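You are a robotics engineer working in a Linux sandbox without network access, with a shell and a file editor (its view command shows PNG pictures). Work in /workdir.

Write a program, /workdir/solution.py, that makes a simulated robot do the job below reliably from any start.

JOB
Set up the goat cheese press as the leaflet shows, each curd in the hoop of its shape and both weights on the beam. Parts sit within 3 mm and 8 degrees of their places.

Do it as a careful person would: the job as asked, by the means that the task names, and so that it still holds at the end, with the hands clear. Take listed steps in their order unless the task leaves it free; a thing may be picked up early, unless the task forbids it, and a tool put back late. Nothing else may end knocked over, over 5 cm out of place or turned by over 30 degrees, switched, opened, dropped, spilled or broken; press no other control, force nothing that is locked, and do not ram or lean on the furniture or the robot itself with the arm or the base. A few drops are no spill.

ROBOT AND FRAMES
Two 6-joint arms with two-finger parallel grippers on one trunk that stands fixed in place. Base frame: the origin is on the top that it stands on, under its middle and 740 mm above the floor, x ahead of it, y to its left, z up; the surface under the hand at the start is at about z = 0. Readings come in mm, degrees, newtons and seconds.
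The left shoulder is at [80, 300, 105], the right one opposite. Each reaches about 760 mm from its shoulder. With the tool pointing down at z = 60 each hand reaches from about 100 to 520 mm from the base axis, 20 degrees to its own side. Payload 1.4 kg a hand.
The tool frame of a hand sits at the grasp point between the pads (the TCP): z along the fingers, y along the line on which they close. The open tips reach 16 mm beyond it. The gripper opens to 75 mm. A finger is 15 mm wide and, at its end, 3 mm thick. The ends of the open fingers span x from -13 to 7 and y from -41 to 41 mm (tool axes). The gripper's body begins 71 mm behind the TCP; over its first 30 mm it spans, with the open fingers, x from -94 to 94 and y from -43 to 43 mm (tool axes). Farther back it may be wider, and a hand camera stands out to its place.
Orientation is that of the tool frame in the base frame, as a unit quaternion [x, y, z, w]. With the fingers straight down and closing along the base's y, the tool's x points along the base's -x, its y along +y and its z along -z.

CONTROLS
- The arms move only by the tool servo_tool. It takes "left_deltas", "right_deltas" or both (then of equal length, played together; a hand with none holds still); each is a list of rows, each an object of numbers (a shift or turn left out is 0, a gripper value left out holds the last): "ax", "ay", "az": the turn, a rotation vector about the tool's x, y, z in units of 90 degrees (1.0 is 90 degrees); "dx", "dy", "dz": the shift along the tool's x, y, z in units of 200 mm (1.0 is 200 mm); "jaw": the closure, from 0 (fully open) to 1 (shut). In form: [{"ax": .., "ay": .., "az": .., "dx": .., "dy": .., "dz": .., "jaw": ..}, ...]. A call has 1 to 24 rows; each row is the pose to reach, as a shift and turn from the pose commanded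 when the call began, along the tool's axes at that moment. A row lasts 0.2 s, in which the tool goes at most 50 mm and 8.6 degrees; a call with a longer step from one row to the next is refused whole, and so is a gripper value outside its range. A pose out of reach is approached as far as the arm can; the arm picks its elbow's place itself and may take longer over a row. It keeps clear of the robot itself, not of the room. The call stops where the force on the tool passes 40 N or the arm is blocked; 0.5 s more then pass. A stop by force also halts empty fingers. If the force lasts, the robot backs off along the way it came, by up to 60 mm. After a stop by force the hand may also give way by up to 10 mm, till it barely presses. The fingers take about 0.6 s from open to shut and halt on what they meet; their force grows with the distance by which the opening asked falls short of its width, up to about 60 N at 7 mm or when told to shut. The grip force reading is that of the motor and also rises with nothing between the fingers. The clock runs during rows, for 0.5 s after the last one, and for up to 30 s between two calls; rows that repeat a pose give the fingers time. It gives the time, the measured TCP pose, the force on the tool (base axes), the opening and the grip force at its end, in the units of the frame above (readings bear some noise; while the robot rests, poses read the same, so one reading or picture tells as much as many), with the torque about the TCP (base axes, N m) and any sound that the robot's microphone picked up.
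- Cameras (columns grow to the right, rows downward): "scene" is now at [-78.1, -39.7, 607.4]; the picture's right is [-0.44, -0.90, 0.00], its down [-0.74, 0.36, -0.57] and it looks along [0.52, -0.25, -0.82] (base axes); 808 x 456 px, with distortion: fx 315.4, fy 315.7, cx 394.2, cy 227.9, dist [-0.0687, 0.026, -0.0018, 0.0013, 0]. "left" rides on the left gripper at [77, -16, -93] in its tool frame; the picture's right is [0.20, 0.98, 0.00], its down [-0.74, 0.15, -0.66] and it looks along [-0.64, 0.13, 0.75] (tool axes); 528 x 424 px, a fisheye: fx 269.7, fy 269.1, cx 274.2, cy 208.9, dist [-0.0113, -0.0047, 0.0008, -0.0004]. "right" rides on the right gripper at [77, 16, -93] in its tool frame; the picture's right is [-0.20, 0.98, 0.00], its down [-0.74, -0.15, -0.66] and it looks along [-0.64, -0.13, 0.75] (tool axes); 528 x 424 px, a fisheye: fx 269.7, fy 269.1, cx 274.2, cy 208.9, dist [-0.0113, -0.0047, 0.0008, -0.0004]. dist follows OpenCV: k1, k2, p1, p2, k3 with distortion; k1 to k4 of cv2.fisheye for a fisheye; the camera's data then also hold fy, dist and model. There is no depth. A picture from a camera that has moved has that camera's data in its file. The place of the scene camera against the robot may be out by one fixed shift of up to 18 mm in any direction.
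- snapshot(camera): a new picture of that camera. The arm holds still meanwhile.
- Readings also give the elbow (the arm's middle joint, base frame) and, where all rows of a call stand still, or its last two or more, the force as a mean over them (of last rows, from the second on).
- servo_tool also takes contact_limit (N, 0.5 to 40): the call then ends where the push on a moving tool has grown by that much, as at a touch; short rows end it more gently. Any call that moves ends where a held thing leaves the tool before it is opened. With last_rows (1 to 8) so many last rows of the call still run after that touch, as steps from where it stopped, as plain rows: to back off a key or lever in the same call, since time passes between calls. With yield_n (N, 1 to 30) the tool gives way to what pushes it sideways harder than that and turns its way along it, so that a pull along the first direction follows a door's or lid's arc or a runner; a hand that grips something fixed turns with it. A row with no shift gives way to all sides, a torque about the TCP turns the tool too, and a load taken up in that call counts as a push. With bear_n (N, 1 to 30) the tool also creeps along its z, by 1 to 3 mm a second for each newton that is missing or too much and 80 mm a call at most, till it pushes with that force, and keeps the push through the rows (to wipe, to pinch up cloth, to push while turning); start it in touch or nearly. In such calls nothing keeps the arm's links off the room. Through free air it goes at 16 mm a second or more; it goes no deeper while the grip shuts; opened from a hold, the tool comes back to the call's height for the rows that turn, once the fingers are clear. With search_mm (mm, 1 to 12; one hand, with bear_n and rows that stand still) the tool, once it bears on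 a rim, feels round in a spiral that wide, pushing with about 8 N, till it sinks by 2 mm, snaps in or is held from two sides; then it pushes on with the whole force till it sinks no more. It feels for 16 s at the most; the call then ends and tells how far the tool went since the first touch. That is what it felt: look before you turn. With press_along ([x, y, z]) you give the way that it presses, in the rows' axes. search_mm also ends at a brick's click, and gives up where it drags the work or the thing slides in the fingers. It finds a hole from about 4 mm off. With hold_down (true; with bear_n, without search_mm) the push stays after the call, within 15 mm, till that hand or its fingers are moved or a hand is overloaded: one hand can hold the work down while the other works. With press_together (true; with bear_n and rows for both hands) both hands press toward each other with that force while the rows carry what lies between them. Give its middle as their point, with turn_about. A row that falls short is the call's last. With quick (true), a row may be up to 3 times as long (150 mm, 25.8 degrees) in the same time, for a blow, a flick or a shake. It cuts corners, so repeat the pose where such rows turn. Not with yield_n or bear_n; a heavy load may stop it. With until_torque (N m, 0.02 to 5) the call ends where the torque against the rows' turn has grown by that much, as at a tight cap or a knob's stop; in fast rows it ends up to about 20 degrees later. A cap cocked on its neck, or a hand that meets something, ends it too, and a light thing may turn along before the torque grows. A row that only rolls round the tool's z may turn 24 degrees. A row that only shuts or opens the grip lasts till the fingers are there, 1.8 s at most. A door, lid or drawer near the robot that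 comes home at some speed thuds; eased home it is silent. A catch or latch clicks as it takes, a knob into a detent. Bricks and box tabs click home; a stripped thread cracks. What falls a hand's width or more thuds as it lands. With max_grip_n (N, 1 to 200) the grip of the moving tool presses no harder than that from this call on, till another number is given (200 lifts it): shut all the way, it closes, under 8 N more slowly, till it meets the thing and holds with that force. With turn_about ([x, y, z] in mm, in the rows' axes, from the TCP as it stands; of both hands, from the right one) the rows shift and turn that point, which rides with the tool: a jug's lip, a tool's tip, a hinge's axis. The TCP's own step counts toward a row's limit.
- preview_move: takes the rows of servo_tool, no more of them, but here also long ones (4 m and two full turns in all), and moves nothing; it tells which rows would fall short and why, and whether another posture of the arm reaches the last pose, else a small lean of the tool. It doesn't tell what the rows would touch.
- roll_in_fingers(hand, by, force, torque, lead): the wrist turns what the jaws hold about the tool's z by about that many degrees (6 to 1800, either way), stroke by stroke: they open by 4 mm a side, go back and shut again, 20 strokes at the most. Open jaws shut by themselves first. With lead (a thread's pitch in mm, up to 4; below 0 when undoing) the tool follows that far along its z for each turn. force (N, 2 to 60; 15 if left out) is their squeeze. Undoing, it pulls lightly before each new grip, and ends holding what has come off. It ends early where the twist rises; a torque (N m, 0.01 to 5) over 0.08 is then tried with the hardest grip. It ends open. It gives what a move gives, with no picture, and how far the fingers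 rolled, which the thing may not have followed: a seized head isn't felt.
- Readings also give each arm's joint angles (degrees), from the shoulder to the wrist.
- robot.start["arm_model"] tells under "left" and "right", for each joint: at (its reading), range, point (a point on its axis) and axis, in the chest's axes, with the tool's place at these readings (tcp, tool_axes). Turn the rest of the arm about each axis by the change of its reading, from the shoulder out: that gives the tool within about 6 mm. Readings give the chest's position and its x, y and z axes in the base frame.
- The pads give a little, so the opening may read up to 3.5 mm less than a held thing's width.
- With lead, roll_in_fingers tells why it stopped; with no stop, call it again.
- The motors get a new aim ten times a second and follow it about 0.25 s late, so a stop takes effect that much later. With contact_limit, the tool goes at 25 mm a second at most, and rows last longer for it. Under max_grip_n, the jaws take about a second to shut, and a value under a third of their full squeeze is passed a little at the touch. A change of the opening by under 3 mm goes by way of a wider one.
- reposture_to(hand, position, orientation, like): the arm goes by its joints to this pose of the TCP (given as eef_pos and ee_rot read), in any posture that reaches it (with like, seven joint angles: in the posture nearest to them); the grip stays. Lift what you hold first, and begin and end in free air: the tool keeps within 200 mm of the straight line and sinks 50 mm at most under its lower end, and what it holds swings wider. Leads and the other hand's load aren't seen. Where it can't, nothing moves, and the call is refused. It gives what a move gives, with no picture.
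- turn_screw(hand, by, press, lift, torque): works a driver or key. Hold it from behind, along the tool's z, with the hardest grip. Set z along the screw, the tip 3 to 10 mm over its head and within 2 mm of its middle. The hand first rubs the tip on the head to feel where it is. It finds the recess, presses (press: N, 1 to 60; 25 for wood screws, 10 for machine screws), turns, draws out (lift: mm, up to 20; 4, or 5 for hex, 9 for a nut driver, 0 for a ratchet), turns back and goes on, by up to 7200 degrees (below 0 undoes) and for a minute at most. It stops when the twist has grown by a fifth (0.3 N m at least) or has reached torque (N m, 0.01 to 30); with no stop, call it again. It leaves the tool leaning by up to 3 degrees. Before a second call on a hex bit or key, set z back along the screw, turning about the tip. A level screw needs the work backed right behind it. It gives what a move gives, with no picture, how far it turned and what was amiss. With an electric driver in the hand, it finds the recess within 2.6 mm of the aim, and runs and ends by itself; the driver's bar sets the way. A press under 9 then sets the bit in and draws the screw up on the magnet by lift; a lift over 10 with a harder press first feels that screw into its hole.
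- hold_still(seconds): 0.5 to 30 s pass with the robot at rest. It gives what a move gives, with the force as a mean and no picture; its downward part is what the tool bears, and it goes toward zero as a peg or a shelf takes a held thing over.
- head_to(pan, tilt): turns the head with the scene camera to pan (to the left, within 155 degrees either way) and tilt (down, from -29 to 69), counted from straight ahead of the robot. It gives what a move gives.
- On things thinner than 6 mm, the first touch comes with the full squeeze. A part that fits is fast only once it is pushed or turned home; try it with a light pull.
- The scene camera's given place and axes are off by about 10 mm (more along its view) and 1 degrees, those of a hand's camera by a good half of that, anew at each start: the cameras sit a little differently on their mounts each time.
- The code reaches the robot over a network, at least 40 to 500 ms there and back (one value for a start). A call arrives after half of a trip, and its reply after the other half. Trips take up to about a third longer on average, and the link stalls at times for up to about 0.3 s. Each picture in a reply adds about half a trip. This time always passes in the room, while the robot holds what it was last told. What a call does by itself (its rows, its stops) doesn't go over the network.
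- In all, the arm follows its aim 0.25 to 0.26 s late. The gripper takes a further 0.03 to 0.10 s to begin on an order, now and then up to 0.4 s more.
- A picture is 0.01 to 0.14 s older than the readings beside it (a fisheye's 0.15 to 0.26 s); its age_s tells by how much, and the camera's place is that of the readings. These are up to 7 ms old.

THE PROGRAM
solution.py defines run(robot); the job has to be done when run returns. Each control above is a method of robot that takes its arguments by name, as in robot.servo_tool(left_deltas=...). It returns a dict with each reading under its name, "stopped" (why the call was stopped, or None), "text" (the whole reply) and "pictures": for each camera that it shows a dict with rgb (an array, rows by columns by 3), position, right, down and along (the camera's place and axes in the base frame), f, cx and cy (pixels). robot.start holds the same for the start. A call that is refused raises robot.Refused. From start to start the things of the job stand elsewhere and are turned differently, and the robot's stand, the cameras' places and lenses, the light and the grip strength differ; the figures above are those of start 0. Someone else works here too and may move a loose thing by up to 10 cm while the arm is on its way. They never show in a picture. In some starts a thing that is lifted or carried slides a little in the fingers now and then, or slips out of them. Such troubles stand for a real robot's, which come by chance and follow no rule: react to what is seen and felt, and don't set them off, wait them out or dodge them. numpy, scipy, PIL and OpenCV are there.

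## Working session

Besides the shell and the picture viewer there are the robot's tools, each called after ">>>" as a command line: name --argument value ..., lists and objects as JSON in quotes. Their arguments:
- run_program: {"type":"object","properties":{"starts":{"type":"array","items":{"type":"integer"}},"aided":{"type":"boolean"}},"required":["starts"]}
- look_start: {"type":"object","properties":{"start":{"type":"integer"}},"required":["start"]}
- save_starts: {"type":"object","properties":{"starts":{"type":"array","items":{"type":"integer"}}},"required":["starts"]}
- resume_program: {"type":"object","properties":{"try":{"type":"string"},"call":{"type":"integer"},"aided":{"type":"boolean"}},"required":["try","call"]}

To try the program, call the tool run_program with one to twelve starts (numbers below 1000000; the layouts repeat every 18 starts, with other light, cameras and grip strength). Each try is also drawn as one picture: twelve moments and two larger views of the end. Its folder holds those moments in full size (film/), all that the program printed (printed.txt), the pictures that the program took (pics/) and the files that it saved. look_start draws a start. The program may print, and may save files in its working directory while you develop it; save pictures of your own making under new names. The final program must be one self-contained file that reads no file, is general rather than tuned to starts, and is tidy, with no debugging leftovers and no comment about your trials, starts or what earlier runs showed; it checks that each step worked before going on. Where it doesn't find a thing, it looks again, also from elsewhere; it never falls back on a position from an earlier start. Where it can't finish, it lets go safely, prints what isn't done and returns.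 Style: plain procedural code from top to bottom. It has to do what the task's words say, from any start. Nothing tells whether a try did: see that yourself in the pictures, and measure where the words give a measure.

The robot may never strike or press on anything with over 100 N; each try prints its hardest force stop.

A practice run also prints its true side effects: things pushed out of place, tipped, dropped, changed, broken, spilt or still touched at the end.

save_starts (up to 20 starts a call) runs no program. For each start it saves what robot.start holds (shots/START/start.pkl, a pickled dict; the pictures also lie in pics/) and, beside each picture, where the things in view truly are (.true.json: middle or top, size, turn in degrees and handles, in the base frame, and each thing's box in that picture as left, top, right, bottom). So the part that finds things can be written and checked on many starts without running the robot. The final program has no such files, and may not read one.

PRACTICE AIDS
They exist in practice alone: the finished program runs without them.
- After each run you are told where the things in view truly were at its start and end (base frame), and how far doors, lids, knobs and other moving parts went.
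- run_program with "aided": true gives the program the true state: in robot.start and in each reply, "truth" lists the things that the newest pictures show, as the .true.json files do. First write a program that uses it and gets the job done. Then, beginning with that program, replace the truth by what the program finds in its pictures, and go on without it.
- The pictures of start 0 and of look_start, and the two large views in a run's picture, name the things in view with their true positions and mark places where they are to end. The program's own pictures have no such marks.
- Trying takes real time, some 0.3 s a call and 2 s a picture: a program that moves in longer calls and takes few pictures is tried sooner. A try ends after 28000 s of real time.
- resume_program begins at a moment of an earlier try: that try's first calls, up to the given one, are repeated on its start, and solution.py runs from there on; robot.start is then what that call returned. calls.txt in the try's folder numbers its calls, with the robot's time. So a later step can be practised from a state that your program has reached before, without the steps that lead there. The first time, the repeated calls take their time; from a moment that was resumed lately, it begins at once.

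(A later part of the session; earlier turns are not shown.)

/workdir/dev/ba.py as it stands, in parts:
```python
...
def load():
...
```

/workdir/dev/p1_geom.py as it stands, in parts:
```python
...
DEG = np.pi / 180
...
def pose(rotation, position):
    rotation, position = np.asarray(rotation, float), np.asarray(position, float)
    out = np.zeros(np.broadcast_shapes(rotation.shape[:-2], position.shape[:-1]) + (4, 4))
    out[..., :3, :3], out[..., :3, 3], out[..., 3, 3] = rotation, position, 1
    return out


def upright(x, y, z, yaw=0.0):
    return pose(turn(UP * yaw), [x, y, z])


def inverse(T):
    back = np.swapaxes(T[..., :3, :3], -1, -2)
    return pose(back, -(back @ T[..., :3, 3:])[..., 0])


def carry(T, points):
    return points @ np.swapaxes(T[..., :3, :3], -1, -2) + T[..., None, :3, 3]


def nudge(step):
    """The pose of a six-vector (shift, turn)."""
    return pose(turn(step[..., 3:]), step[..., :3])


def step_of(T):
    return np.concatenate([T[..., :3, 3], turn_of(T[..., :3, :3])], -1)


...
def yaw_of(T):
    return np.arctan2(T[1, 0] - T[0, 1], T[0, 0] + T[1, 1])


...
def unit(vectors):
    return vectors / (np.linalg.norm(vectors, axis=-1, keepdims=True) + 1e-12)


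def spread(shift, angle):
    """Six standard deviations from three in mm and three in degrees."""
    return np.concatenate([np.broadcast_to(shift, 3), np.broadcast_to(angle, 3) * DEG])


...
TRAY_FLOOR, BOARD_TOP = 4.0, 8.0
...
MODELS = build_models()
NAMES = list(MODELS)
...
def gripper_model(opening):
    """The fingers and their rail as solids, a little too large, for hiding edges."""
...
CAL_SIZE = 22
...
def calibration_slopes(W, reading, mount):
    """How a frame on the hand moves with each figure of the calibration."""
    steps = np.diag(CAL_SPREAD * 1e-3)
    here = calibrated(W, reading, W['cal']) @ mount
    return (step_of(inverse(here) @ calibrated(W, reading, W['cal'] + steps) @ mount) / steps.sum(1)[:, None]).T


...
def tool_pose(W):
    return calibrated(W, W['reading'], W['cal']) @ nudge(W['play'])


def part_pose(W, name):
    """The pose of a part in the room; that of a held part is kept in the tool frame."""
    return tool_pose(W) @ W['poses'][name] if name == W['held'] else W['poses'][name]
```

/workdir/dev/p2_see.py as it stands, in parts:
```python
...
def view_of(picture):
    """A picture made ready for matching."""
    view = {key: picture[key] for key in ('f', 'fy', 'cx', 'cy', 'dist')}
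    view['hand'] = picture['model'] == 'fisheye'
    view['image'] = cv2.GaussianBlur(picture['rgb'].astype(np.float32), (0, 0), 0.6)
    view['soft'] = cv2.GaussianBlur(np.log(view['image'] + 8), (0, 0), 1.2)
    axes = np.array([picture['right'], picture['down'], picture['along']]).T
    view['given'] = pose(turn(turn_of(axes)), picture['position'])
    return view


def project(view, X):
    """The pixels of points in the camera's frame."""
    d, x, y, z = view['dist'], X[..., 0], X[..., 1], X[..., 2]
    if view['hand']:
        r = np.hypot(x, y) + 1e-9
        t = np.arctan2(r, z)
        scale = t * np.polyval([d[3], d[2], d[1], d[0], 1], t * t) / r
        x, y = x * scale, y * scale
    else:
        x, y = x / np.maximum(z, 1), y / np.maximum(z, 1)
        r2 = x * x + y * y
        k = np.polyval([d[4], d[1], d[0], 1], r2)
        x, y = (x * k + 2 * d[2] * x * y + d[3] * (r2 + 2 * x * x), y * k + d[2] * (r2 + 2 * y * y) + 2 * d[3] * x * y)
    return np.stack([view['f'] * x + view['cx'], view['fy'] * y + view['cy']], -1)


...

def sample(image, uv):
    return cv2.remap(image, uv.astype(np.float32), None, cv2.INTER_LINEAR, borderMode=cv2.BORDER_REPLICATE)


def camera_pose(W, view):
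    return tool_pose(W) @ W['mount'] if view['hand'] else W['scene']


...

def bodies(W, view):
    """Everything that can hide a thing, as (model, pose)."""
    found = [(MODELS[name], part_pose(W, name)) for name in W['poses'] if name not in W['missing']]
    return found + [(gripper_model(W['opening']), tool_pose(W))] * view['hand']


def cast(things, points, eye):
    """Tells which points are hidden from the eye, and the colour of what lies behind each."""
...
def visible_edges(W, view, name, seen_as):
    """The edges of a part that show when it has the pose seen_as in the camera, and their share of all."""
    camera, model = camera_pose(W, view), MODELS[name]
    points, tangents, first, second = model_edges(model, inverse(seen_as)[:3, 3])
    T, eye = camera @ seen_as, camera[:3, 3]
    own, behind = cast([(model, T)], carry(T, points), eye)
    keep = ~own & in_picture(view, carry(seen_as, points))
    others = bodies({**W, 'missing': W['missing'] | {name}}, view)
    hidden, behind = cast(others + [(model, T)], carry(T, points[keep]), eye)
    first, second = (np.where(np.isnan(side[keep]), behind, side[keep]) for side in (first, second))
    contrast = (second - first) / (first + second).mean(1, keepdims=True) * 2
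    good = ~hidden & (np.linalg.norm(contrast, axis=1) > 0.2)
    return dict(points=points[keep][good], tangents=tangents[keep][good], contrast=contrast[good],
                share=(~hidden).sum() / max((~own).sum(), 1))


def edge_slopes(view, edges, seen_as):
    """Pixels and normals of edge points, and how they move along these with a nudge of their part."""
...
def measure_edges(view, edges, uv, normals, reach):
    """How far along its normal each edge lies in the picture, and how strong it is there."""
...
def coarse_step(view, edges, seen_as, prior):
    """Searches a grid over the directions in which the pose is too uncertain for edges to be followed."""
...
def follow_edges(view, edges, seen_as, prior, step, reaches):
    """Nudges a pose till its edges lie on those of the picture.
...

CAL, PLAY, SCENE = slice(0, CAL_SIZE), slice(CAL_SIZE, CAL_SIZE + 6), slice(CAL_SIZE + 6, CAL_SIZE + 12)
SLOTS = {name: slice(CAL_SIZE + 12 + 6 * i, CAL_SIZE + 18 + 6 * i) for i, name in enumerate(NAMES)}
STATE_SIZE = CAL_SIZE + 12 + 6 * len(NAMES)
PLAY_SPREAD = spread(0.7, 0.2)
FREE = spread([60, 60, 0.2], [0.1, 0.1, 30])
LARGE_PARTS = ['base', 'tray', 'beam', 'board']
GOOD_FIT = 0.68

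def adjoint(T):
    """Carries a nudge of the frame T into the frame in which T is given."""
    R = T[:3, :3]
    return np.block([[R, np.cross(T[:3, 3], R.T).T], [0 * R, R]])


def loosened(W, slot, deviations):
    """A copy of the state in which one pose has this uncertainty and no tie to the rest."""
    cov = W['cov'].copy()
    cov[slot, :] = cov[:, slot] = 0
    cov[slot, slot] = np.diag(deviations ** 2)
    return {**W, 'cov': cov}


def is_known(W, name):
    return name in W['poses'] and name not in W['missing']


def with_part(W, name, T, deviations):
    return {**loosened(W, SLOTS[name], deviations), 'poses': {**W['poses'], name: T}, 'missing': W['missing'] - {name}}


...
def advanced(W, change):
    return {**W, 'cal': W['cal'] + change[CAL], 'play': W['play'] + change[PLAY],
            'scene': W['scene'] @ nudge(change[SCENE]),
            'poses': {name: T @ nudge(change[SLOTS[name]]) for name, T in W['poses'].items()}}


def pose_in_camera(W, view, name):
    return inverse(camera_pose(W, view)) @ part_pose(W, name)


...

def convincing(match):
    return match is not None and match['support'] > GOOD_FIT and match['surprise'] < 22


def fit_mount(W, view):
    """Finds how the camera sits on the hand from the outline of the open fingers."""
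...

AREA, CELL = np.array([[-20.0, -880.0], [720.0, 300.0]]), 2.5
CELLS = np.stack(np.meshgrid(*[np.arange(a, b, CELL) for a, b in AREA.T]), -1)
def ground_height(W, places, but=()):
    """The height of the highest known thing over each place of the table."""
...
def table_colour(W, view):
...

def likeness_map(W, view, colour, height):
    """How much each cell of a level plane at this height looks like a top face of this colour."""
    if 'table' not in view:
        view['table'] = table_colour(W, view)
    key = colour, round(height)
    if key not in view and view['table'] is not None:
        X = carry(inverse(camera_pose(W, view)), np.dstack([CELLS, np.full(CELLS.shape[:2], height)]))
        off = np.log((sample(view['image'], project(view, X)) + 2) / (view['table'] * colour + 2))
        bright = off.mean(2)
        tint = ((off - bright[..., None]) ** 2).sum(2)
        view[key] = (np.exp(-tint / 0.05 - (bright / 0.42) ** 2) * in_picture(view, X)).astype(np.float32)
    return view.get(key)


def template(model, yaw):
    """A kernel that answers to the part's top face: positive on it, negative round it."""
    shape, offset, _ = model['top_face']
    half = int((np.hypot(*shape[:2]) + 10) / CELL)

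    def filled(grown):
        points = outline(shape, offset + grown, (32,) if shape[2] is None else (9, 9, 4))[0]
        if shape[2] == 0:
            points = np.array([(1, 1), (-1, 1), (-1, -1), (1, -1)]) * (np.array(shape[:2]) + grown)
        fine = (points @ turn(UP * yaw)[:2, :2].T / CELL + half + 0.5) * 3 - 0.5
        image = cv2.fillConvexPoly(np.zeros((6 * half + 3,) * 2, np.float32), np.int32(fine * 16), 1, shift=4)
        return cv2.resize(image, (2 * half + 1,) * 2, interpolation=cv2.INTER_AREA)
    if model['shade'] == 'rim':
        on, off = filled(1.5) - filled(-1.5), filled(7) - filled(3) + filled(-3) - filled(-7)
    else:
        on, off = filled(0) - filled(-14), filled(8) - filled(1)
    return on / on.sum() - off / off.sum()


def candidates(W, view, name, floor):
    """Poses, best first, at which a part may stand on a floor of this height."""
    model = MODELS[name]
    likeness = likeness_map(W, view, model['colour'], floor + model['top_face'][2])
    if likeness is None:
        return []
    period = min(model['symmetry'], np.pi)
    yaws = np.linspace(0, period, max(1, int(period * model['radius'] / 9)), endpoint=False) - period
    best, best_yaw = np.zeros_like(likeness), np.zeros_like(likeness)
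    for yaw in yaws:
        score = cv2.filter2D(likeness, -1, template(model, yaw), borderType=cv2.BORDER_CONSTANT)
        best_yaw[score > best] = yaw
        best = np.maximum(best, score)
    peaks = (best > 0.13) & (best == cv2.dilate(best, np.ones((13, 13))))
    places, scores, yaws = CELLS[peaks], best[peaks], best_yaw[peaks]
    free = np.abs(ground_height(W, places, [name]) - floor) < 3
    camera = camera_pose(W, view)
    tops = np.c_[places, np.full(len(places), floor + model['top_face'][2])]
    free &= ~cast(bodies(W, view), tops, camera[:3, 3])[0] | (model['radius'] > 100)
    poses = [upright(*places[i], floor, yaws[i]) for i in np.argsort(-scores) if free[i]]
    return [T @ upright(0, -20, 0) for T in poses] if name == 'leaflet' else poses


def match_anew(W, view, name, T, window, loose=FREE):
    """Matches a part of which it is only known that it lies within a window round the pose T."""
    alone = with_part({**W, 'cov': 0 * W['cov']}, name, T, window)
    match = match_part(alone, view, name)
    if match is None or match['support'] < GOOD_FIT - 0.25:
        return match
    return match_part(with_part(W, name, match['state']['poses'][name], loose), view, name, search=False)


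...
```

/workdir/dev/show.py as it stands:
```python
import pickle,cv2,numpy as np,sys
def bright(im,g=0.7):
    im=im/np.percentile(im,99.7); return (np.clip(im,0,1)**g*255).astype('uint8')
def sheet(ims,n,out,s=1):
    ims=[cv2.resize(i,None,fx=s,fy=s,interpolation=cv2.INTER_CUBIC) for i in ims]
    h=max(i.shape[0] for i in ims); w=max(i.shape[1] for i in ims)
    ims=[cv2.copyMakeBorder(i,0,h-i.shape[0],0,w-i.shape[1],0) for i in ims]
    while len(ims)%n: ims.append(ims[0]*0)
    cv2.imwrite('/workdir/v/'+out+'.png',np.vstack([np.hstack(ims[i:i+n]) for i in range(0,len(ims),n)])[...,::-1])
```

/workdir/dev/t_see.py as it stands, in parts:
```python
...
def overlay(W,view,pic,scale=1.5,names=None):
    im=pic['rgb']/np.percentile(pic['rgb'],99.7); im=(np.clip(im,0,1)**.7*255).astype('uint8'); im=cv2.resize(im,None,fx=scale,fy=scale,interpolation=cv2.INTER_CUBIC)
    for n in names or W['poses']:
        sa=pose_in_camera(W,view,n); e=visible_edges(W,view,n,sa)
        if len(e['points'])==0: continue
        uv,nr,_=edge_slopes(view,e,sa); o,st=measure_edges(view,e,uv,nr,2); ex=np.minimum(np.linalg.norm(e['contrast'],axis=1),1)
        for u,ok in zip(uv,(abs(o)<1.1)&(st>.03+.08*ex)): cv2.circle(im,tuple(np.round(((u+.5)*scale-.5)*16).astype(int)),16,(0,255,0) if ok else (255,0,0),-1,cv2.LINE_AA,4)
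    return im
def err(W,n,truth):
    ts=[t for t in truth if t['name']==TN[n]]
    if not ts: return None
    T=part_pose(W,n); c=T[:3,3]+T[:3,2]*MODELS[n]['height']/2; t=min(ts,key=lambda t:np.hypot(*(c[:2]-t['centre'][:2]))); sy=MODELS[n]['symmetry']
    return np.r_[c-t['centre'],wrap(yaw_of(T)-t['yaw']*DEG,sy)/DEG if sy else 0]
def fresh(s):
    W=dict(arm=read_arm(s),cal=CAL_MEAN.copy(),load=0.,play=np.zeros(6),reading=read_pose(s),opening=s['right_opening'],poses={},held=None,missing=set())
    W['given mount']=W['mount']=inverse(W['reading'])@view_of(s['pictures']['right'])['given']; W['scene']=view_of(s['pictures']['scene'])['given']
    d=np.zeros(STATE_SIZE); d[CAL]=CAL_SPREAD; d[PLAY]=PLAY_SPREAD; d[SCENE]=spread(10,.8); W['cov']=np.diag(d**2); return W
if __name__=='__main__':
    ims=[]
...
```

```bash
cd /workdir/dev; python3 - <<'E'
s=open('p2_see.py').read()
s=s.replace("    view['hand'] = picture['model'] == 'fisheye'\n","")
a=s.index("def project("); b=s.index("def sample(")
s=s[:a]+'''def project(view, X):
    """The fisheye's pixels of points in the camera's frame."""
    d, r = view['dist'], np.hypot(X[..., 0], X[..., 1]) + 1e-9
    t = np.arctan2(r, X[..., 2])
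    scale = t * np.polyval([d[3], d[2], d[1], d[0], 1], t * t) / r
    return np.stack([view['f'] * X[..., 0] * scale + view['cx'], view['fy'] * X[..., 1] * scale + view['cy']], -1)


def in_picture(view, X):
    uv, size = project(view, X), np.array(view['image'].shape[1::-1])
    return (unit(X)[..., 2] > 0.52) & ((uv > 3) & (uv < size - 4)).all(-1)


'''+s[b:]
s=s.replace('''def camera_pose(W, view):
    return tool_pose(W) @ W['mount'] if view['hand'] else W['scene']''','''def camera_pose(W):
    return tool_pose(W) @ W['mount']''').replace('camera_pose(W, view)','camera_pose(W)')
s=s.replace('''def bodies(W, view):
    """Everything that can hide a thing, as (model, pose)."""
    found = [(MODELS[name], part_pose(W, name)) for name in W['poses'] if name not in W['missing']]
    return found + [(gripper_model(W['opening']), tool_pose(W))] * view['hand']''','''def bodies(W, but=None):
    """Everything that can hide a thing, as (model, pose)."""
    found = [(MODELS[name], part_pose(W, name)) for name in W['poses'] if name not in W['missing'] and name != but]
    return found + [(gripper_model(W['opening']), tool_pose(W))]''')
s=s.replace('''    others = bodies({**W, 'missing': W['missing'] | {name}}, view)
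    hidden, behind = cast(others + [(model, T)], carry(T, points[keep]), eye)''','''    hidden, behind = cast(bodies(W, name) + [(model, T)], carry(T, points[keep]), eye)''')
s=s.replace('''    own, behind = cast([(model, T)], carry(T, points), eye)
''','''    own = cast([(model, T)], carry(T, points), eye)[0]
''').replace('bodies(W, view)','bodies(W)')
a=s.index("CAL, PLAY, SCENE ="); b=s.index("PLAY_SPREAD =")
s=s[:a]+'''CAL, PLAY = slice(0, CAL_SIZE), slice(CAL_SIZE, CAL_SIZE + 6)
SLOTS = {name: slice(PLAY.stop + 6 * i, PLAY.stop + 6 * i + 6) for i, name in enumerate(NAMES)}
STATE_SIZE = PLAY.stop + 6 * len(NAMES)
'''+s[b:]
s=s.replace("\nLARGE_PARTS = ['base', 'tray', 'beam', 'board']","")
s=s.replace("            'scene': W['scene'] @ nudge(change[SCENE]),\n","")
a=s.index("def pose_in_camera("); b=s.index("def convincing(")
s=s[:a]+'''def pose_in_camera(W, name):
    return inverse(camera_pose(W)) @ part_pose(W, name)


def view_slopes(W, name):
    """How the pose of a part in the camera is nudged by each figure of the state."""
    camera = np.zeros((6, STATE_SIZE))
    if name != W['held']:
        camera[:, CAL] = calibration_slopes(W, W['reading'], W['mount'])
        camera[:, PLAY] = adjoint(inverse(W['mount']))
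    slopes = -adjoint(inverse(pose_in_camera(W, name))) @ camera
    slopes[:, SLOTS[name]] = np.eye(6)
    return slopes


def sight_noise(model, seen_as, edges):
    """The error of a pose that blur and the model's own faults leave, however many edges show."""
    middle = edges['points'].mean(0)
    sight = middle - inverse(seen_as)[:3, 3]
    blur = 0.1 + np.linalg.norm(sight) / 1200
    reach = np.maximum(edges['points'].std(0)[:2] * 1.4, 10)
    noise = np.diag(np.r_[[blur] * 3, blur / reach[::-1], blur / reach.max()] ** 2)
    noise[:3, :3] += np.outer(sight, sight) * (0.6 * blur / reach.max()) ** 2
    about = adjoint(pose(np.eye(3), middle))
    return about @ noise @ about.T


def match_part(W, view, name, window=None):
    """Fits one part to a picture. Gives the new state and how well it fits, or None if too little shows.

    A window (along x, along y, round z) keeps the search near the part's place in the picture."""
    seen_as, model = pose_in_camera(W, name), MODELS[name]
    edges = visible_edges(W, view, name, seen_as)
    if len(edges['points']) < 14:
        return None
    slopes, noise = view_slopes(W, name), sight_noise(model, seen_as, edges)
    prior = near = slopes @ W['cov'] @ slopes.T + noise
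    if window is not None:
        sight = edges['points'].mean(0) - inverse(seen_as)[:3, 3]
        across = np.eye(6)[[0, 1, 5]]
        across[:2, 2] = -sight[:2] / sight[2]
        near = np.linalg.inv(np.linalg.inv(prior) + across.T @ np.diag(np.power(window, -2.0)) @ across)
    step = follow_edges(view, edges, seen_as, near, coarse_step(view, edges, seen_as, near), (3, 2.5))[0]
    edges = visible_edges(W, view, name, seen_as @ nudge(step))
    if len(edges['points']) < 14:
        return None
    step, information, support = follow_edges(view, edges, seen_as, prior, step, (2.5, 2, 2))
    pull, ties = np.linalg.solve(prior, step), W['cov'] @ slopes.T
    goal, new = seen_as @ nudge(step - noise @ pull), advanced(W, ties @ pull)
    for _ in range(2 if np.abs(step[:3]).max() > 2 else 0):
        new = advanced(new, ties @ np.linalg.solve(prior, step_of(inverse(pose_in_camera(new, name)) @ goal)))
    cov = W['cov'] - ties @ np.linalg.solve(np.eye(6) + information @ prior, information) @ ties.T
    new['cov'] = (cov + cov.T) / 2
    return dict(state=new, support=support, surprise=step @ pull, share=edges['share'], count=len(edges['points']),
                seen_as=seen_as @ nudge(step))


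'''+s[b:]
s=s.replace("[720.0, 300.0]","[800.0, 300.0]")
a=s.index("def likeness_map("); b=s.index("def template(")
s=s[:a]+'''def likeness_map(W, view, colour, height):
    """How much each cell of a level plane at this height looks like a top face of this colour."""
    X = carry(inverse(camera_pose(W)), np.dstack([CELLS, np.full(CELLS.shape[:2], height)]))
    off = np.log((sample(view['image'], project(view, X)) + 2) / (view['table'] * colour + 2))
    bright = off.mean(2)
    tint = ((off - bright[..., None]) ** 2).sum(2)
    return (np.exp(-tint / 0.05 - (bright / 0.42) ** 2) * in_picture(view, X)).astype(np.float32)


'''+s[b:]
s=s.replace('''    if likeness is None:
        return []
''','')
a=s.index("def match_anew(")
s=s[:a]+'''def standing_where_seen(W, name, seen_as, floor):
    """The upright pose on a floor that lies on the same line of sight as seen_as."""
    camera, half = camera_pose(W), MODELS[name]['top_face'][2]
    T = camera @ seen_as
    sight = T[:3, 3] + T[:3, 2] * half - camera[:3, 3]
    return upright(*(camera[:3, 3] + sight * (floor + half - camera[2, 3]) / sight[2])[:2], floor, yaw_of(T))


def find_parts(W, view, names, floors=None):
    """Looks all over the picture for parts whose places aren't known. The best matches are taken first."""
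    view['table'] = table_colour(W, view)
    found = []
    for name in names if view['table'] is not None else []:
        on_board = name.endswith('curd')
        if on_board and not is_known(W, 'board'):
            continue
        radius = MODELS[name]['radius']
        window = (max(3, radius / 12), 3, np.clip(300 / radius, 1.5, 8) * DEG)
        for floor in floors or ((BOARD_TOP, 0) if on_board else (0,)):
            for T in candidates(W, view, name, floor)[:3]:
                match = match_part(with_part(W, name, T, FREE), view, name, window)
                if convincing(match) and match['support'] > SURE_FIT and match['share'] > 0.55:
                    found.append((match['support'], name, match['seen_as'], floor))
    for _, name, seen_as, floor in sorted(found, key=lambda entry: -entry[0]):
        T = standing_where_seen(W, name, seen_as, floor)
        if not is_known(W, name) and ground_height(W, T[None, :2, 3])[0] < floor + 3:
            match = match_part(with_part(W, name, T, FREE), view, name, (1, 1, DEG))
            W = match['state'] if convincing(match) else W
    return W


def follow_parts(W, view):
    """Updates the state from all known parts in a picture. Gives it with each part's match."""
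    counts = {name: len(visible_edges(W, view, name, pose_in_camera(W, name))['points'])
              for name in W['poses'] if is_known(W, name)}
    waiting, matches = sorted((name for name in counts if counts[name] > 20), key=counts.get, reverse=True), {}
    for _ in range(2):
        before = len(waiting)
        for name in list(waiting):
            matches[name] = match_part(W, view, name)
            if convincing(matches[name]):
                W = matches[name]['state']
                waiting.remove(name)
        if len(waiting) == before:
            break
    return W, matches
'''
s=s.replace("GOOD_FIT = 0.68","GOOD_FIT, SURE_FIT = 0.68, 0.76")
open('p2_see.py','w').write(s)
s=open('t_see.py').read()
s=s.replace("pose_in_camera(W,view,n)","pose_in_camera(W,n)").replace("; W['scene']=view_of(s['pictures']['scene'])['given']","").replace(" d[SCENE]=spread(10,.8);","")
s=s[:s.index("if __name__")]+'''
def short(n): return ''.join(w[0] for w in n.split()) if ' ' in n else n[:3]
if __name__=='__main__':
  for i in eval(sys.argv[1]):
    s=pickle.load(open(f'../shots/{i}/start.pkl','rb')); L=pickle.load(open(f'../runs/00{4 if i==0 else 5}_start{i}/log.pkl','rb'))
    truth=list({(t['name'],tuple(t['centre'])):t for e in L for t in e['truth']}.values())
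    W=fresh(s); W['mount'],sup=fit_mount(W,view_of(s['pictures']['right'])); ims=[]
    for e in eval('L'+sys.argv[2]):
        if e['label'] in('jaw','grip'): continue
        t0=time.time(); pic=e['pics']['right']; view=view_of(pic)
        W=loosened({**W,'reading':view['given']@inverse(W['given mount']),'opening':e['read']['right_opening'],'play':np.zeros(6)},PLAY,PLAY_SPREAD)
        W,ms=follow_parts(W,view); out=' '.join(f"{short(n)}{'' if convincing(m) else '!'}{m['support']*100:.0f}/{m['surprise']:.0f}" for n,m in ms.items() if m); t1=time.time()
        for _ in range(2):
            old=set(W['poses']); W=find_parts(W,view,[n for n in NAMES if not is_known(W,n)])
            if set(W['poses'])==old: break
            out+=' +'+','.join(short(n) for n in W['poses'] if n not in old)
        print(out,f'[{t1-t0:.1f} {time.time()-t1:.1f}s]',np.linalg.norm(W['play'][:3]).round(1),(np.linalg.norm(W['play'][3:])/DEG).round(2)); ims.append(overlay(W,view,pic)[:470])
    es={n:err(W,n,truth) for n in W['poses'] if n not in('leaflet','board')}; es={n:e for n,e in es.items() if e is not None}
    A=np.array([[[1,0,-W['poses'][n][1,3]],[0,1,W['poses'][n][0,3]]] for n in es]).reshape(-1,3); b=np.array([e[:2] for e in es.values()]).ravel(); x=np.linalg.lstsq(A,b,rcond=None)[0]
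    print('gauge',x.round(3),{short(n):r.round(1).tolist() for n,r in zip(es,(b-A@x).reshape(-1,2))},[n for n in NAMES if n not in W['poses']])
    sheet(ims[:4],2,'a')
'''
open('t_see.py','w').write(s)
E
export OMP_NUM_THREADS=1; python3 t_see.py '[1]' '[6:20]' > /tmp/o2 & python3 t_see.py '[2]' '[6:20]'; wait; cat /tmp/o2
```

```text
 +fw,op,bas,sp +tra,sh [0.0 14.8s] 0.0 0.01
op77/2 sh90/2 bas91/1 +bea,of,sw,rh,boa +rc,oc,sc [0.2 8.9s] 0.1 0.06
bas89/2 tra96/0 bea99/0 sp93/1 sw94/1 fw93/1 sh95/0 +sf,rf [0.2 3.9s] 0.1 0.2
op79/1 rh92/2 boa99/1 sc93/1 rc96/0 of93/0 oc93/0 sh100/1 [0.3 1.7s] 0.2 0.07
tra100/0 bea99/0 bas89/0 sp93/1 sf100/1 fw94/1 oc90/1 sw94/1 sh87/0 boa100/0 [0.4 2.5s] 0.2 0.09
bas85/2 tra95/0 bea98/2 sh92/0 boa99/0 of99/0 sc91/0 rc89/0 oc89/0 sw92/1 rh100/1 op!25/0 [0.5 2.3s] 0.3 0.08
bas85/0 bea99/0 tra97/1 sh93/0 rh92/1 boa99/0 of99/0 sc89/0 rc89/0 oc89/0 sw94/1 [0.5 2.3s] 0.1 0.11
bas84/1 tra97/1 sp81/0 sh81/0 sf98/1 op88/0 fw94/1 of97/1 rf98/1 rc92/0 sc89/0 boa100/1 +rp [0.5 4.7s] 0.2 0.17
tra96/1 bea99/1 sw93/1 fw94/0 bas93/0 +lea [0.3 2.8s] 0.4 0.1
bas83/1 tra99/1 bea100/0 sp88/1 op85/0 sf99/1 sh72/1 boa99/0 of97/1 lea!54/4 rf95/0 sc91/1 fw94/1 rc91/1 oc91/1 rh81/2 [0.7 0.4s] 0.5 0.14
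tra100/1 bea99/0 bas98/1 op87/0 rh78/1 sw93/1 oc88/1 lea100/2 boa100/0 [0.5 0.4s] 0.6 0.18
bea98/1 sh96/1 boa99/0 of90/0 sc96/0 rc94/0 bas90/0 sw94/0 oc89/0 rh98/1 lea100/2 [0.5 0.3s] 0.4 0.11
tra99/1 sp78/1 bea99/1 bas90/0 sf95/1 lea!64/4 sw94/1 fw95/0 rf95/1 [0.4 0.3s] 0.5 0.07
bas80/1 tra99/1 bea99/0 sp82/0 rp73/0 op89/0 sf98/1 rf97/0 sh77/0 of96/1 fw93/1 oc95/1 rc89/1 boa100/1 lea100/2 +oh [0.6 0.4s] 0.3 0.09
gauge [-3.507 -2.482  0.009] {'fw': [0.6, 1.1], 'op': [0.2, -0.2], 'bas': [0.1, 0.2], 'sp': [0.0, 0.5], 'tra': [0.2, 0.0], 'sh': [0.4, -0.6], 'bea': [-0.6, -0.3], 'of': [0.2, -0.4], 'sw': [-0.2, 0.0], 'rh': [0.2, -0.7], 'rc': [0.1, -0.7], 'oc': [0.0, -0.7], 'sc': [-0.2, -0.8], 'sf': [-0.5, 0.9], 'rf': [-0.5, 0.1], 'rp': [-0.4, 0.7], 'oh': [0.3, 0.9]} []
 +fw,sp +tra,bas [0.0 14.3s] 0.0 0.03
bas97/1 +bea,sh,sw,boa +rh,of,rc,sc,oc,op [0.1 8.4s] 0.1 0.02
tra99/1 bea99/0 bas90/1 sp88/0 sw94/1 fw96/1 +rf,sf,rp [0.2 3.8s] 0.1 0.15
op77/2 rh97/2 of96/0 rc97/0 sc93/0 oc91/0 boa94/1 sh100/0 [0.2 1.4s] 0.2 0.02
tra100/2 bea96/0 sp91/1 bas91/0 oc90/0 sw94/1 fw94/1 boa100/0 rc92/0 sh78/0 rp76/0 +lea [0.3 2.0s] 0.8 0.06
bea99/1 tra100/1 bas88/1 sh98/1 rh97/1 boa97/0 of94/0 rc90/0 sc87/0 sw94/1 oc89/0 lea100/3 [0.4 0.3s] 0.2 0.12
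bea99/0 tra99/1 bas96/0 sh95/1 rh95/0 boa96/0 sc89/0 sw94/1 of99/0 rc89/0 oc90/1 lea100/2 [0.4 0.3s] 0.1 0.04
bas90/1 tra97/0 sp75/0 rp69/1 sh83/1 fw94/2 lea!53/4 rc92/0 of95/0 [0.4 0.3s] 0.4 0.13
tra95/1 bea99/1 sw94/1 fw93/0 lea71/3 [0.2 0.3s] 0.4 0.13
bas91/2 tra99/1 bea99/0 sp89/0 sh87/1 rp87/0 boa86/1 sc87/0 rc92/1 fw95/1 oc91/0 rh75/1 lea!46/2 rf92/0 of94/0 [0.5 0.3s] 0.3 0.15
tra100/1 bea99/0 op89/1 bas97/1 sw94/0 oc87/0 boa97/0 lea100/0 rh73/0 [0.4 0.2s] 0.3 0.14
bea99/2 boa99/1 sh99/2 of95/0 sc94/1 rc91/0 oc89/0 sw95/1 rh96/1 [0.3 0.2s] 0.9 0.25
tra99/1 sp!54/3 bea99/1 sw94/1 fw95/1 sf93/1 lea!50/1 bas100/0 [0.4 0.3s] 0.4 0.1
bas89/1 tra96/0 rp!66/0 bea99/0 sp77/0 rf95/0 sf97/0 oc89/1 sh76/0 boa100/1 rc96/0 fw88/0 lea100/3 +oh [0.4 0.2s] 0.2 0.1
gauge [ 1.4022e+01 -7.9980e+00 -4.0000e-03] {'fw': [-0.1, 0.0], 'sp': [0.5, 0.8], 'tra': [0.0, 0.8], 'bas': [-0.0, 0.6], 'bea': [0.1, 0.1], 'sh': [-0.2, -0.2], 'sw': [0.3, 0.0], 'rh': [-0.0, -0.6], 'of': [0.3, -0.6], 'rc': [0.3, -0.9], 'sc': [0.1, -0.4], 'oc': [-0.4, -0.7], 'op': [-0.6, -0.7], 'rf': [-0.2, 0.2], 'sf': [-0.8, 0.4], 'rp': [0.2, 0.6], 'oh': [0.5, 0.5]} []
```

View /workdir/v/a.png

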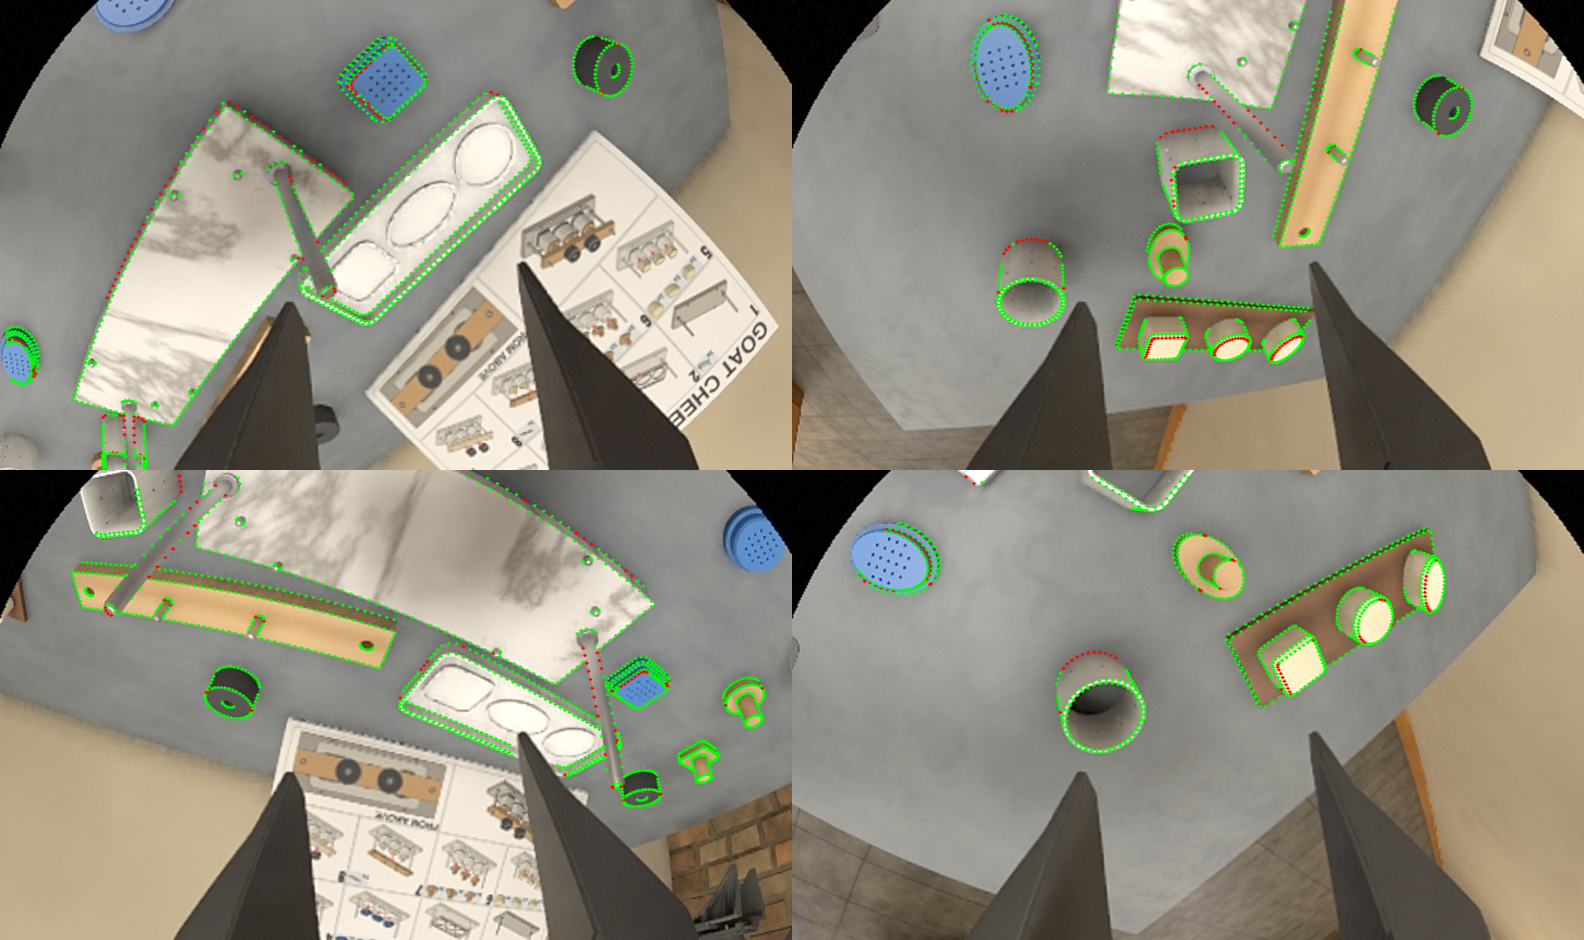

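```bash
cd /workdir/dev; cat > d2.py <<'E'
from t_see import *
import p1_geom
i=2
s=pickle.load(open(f'../shots/{i}/start.pkl','rb')); L=pickle.load(open(f'../runs/005_start{i}/log.pkl','rb'))
W=fresh(s); W['mount'],sup=fit_mount(W,view_of(s['pictures']['right'])); S=[]
for e in L[6:32]:
    pic=e['pics']['right']; view=view_of(pic)
    W=loosened({**W,'reading':view['given']@inverse(W['given mount']),'play':np.zeros(6)},PLAY,PLAY_SPREAD)
    W,ms=follow_parts(W,view)
    if len(W['poses'])<19: W=find_parts(W,view,[n for n in NAMES if not is_known(W,n)])
    S.append((W,view,pic))
T=W['poses']['leaflet']; print(T[:3,3],yaw_of(T)/DEG)
rows=[]
for Wi,view,pic in S[4:]:
    Wi={**Wi,'poses':{**Wi['poses'],'leaflet':Wi['poses'].get('leaflet',T)}}
    sa=pose_in_camera(Wi,'leaflet'); e=visible_edges(Wi,view,'leaflet',sa)
    if len(e['points'])<10: continue
    uv,n,J=edge_slopes(view,e,sa); o,st=measure_edges(view,e,uv,n,6); P=e['points']; f=(P[:,2]-1)/264
    rows.append(np.c_[J[:,0],J[:,1],J[:,5],J[:,0]*P[:,0]/210,J[:,1]*f,J[:,2]*f,J[:,2]*(1-f),o][st>.1])
R=np.vstack(rows); w=np.ones(len(R))
for _ in range(10):
    x=np.linalg.lstsq(R[:,:-1]*w[:,None],R[:,-1]*w,rcond=None)[0]; r=R[:,-1]-R[:,:-1]@x; w=1/np.sqrt(1+(r/.5)**2)
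print(x.round(2),np.median(abs(r)))
E
export OMP_NUM_THREADS=1; python3 d2.py & python3 t_see.py '[0]' '[:]' | cut -c1-200; wait
```

```text
[ 5.70413825e+02 -1.27689373e+02  1.71653735e-01] -82.15713012375329
[  4.09  -3.77  -0.     0.5  -40.28   0.59   3.48] 0.294783803454285
 +fw,oh,sw,tra +sf,rf [0.0 12.9s] 0.0 0.02
tra93/3 fw93/2 sw84/1 +bea,bas +of,sp [0.1 9.0s] 0.2 0.11
bea98/1 of89/1 sw97/2 +boa,sh +rc,sc [0.1 6.0s] 0.1 0.09
bas91/3 tra95/0 bea98/2 sp88/1 sh81/1 sw86/2 boa98/0 of88/1 fw92/1 [0.3 2.3s] 0.5 0.1
bas96/1 bea98/1 sh74/2 tra90/0 sp81/0 [0.2 2.2s] 0.5 0.1
bas74/2 of98/2 sp94/1 sh69/2 boa81/1 +op,oc [0.2 4.0s] 0.5 0.1
tra92/2 sp85/1 sw93/2 fw97/2 [0.2 1.7s] 0.5 0.13
tra98/0 rf95/1 bas89/1 sp90/1 oh85/1 sf100/1 +rp [0.2 3.9s] 0.2 0.1
sh73/1 bas87/2 op83/1 bea92/1 boa100/0 +rh [0.3 4.0s] 0.3 0.15
sc91/2 rc92/1 boa98/4 oc96/1 [0.2 1.8s] 0.8 0.03
tra99/1 rf89/2 sp90/1 oh97/1 fw95/1 [0.3 1.9s] 0.0 0.15
op77/1 of98/0 bas87/1 bea94/0 sh87/1 rh99/0 boa100/1 [0.4 1.9s] 0.3 0.07
sp88/1 oh91/2 sf96/0 tra99/1 rp80/0 fw93/2 rf100/1 [0.4 2.1s] 0.2 0.12
rc!94/33 oc!88/42 boa!62/16 [0.2 1.8s] 0.0 0.0
of93/1 sh91/1 sc89/1 bea97/1 boa96/1 oc94/0 rc87/0 [0.3 1.8s] 0.4 0.05
tra93/1 sp79/3 sf95/2 rp72/0 bas93/4 rf94/1 sw91/0 [0.4 1.9s] 0.5 0.12
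bea96/0 sh90/1 op87/1 sc84/1 rc93/0 boa99/1 of91/0 bas97/2 [0.4 1.8s] 0.5 0.05
sc93/1 boa98/3 oc98/0 rc97/0 [0.1 1.2s] 0.3 0.11
sf87/1 fw95/2 rf80/1 [0.1 1.2s] 0.4 0.14
bea94/2 sh93/1 oc89/0 of93/1 sw95/1 boa100/1 rc86/1 [0.2 1.5s] 0.8 0.11
fw93/6 tra98/2 [0.2 1.5s] 1.4 0.03
gauge [10.733 -2.964 -0.028] {'fw': [-0.1, 0.6], 'oh': [0.3, 0.7], 'sw': [-0.1, 0.2], 'tra': [0.4, -0.2], 'sf': [-0.0, -0.5], 'rf': [-0.0, 0.6], 'bea': [-0.5, -0.5], 'bas': [-0.3, 0.5], 'of': [0.0, 0.
```

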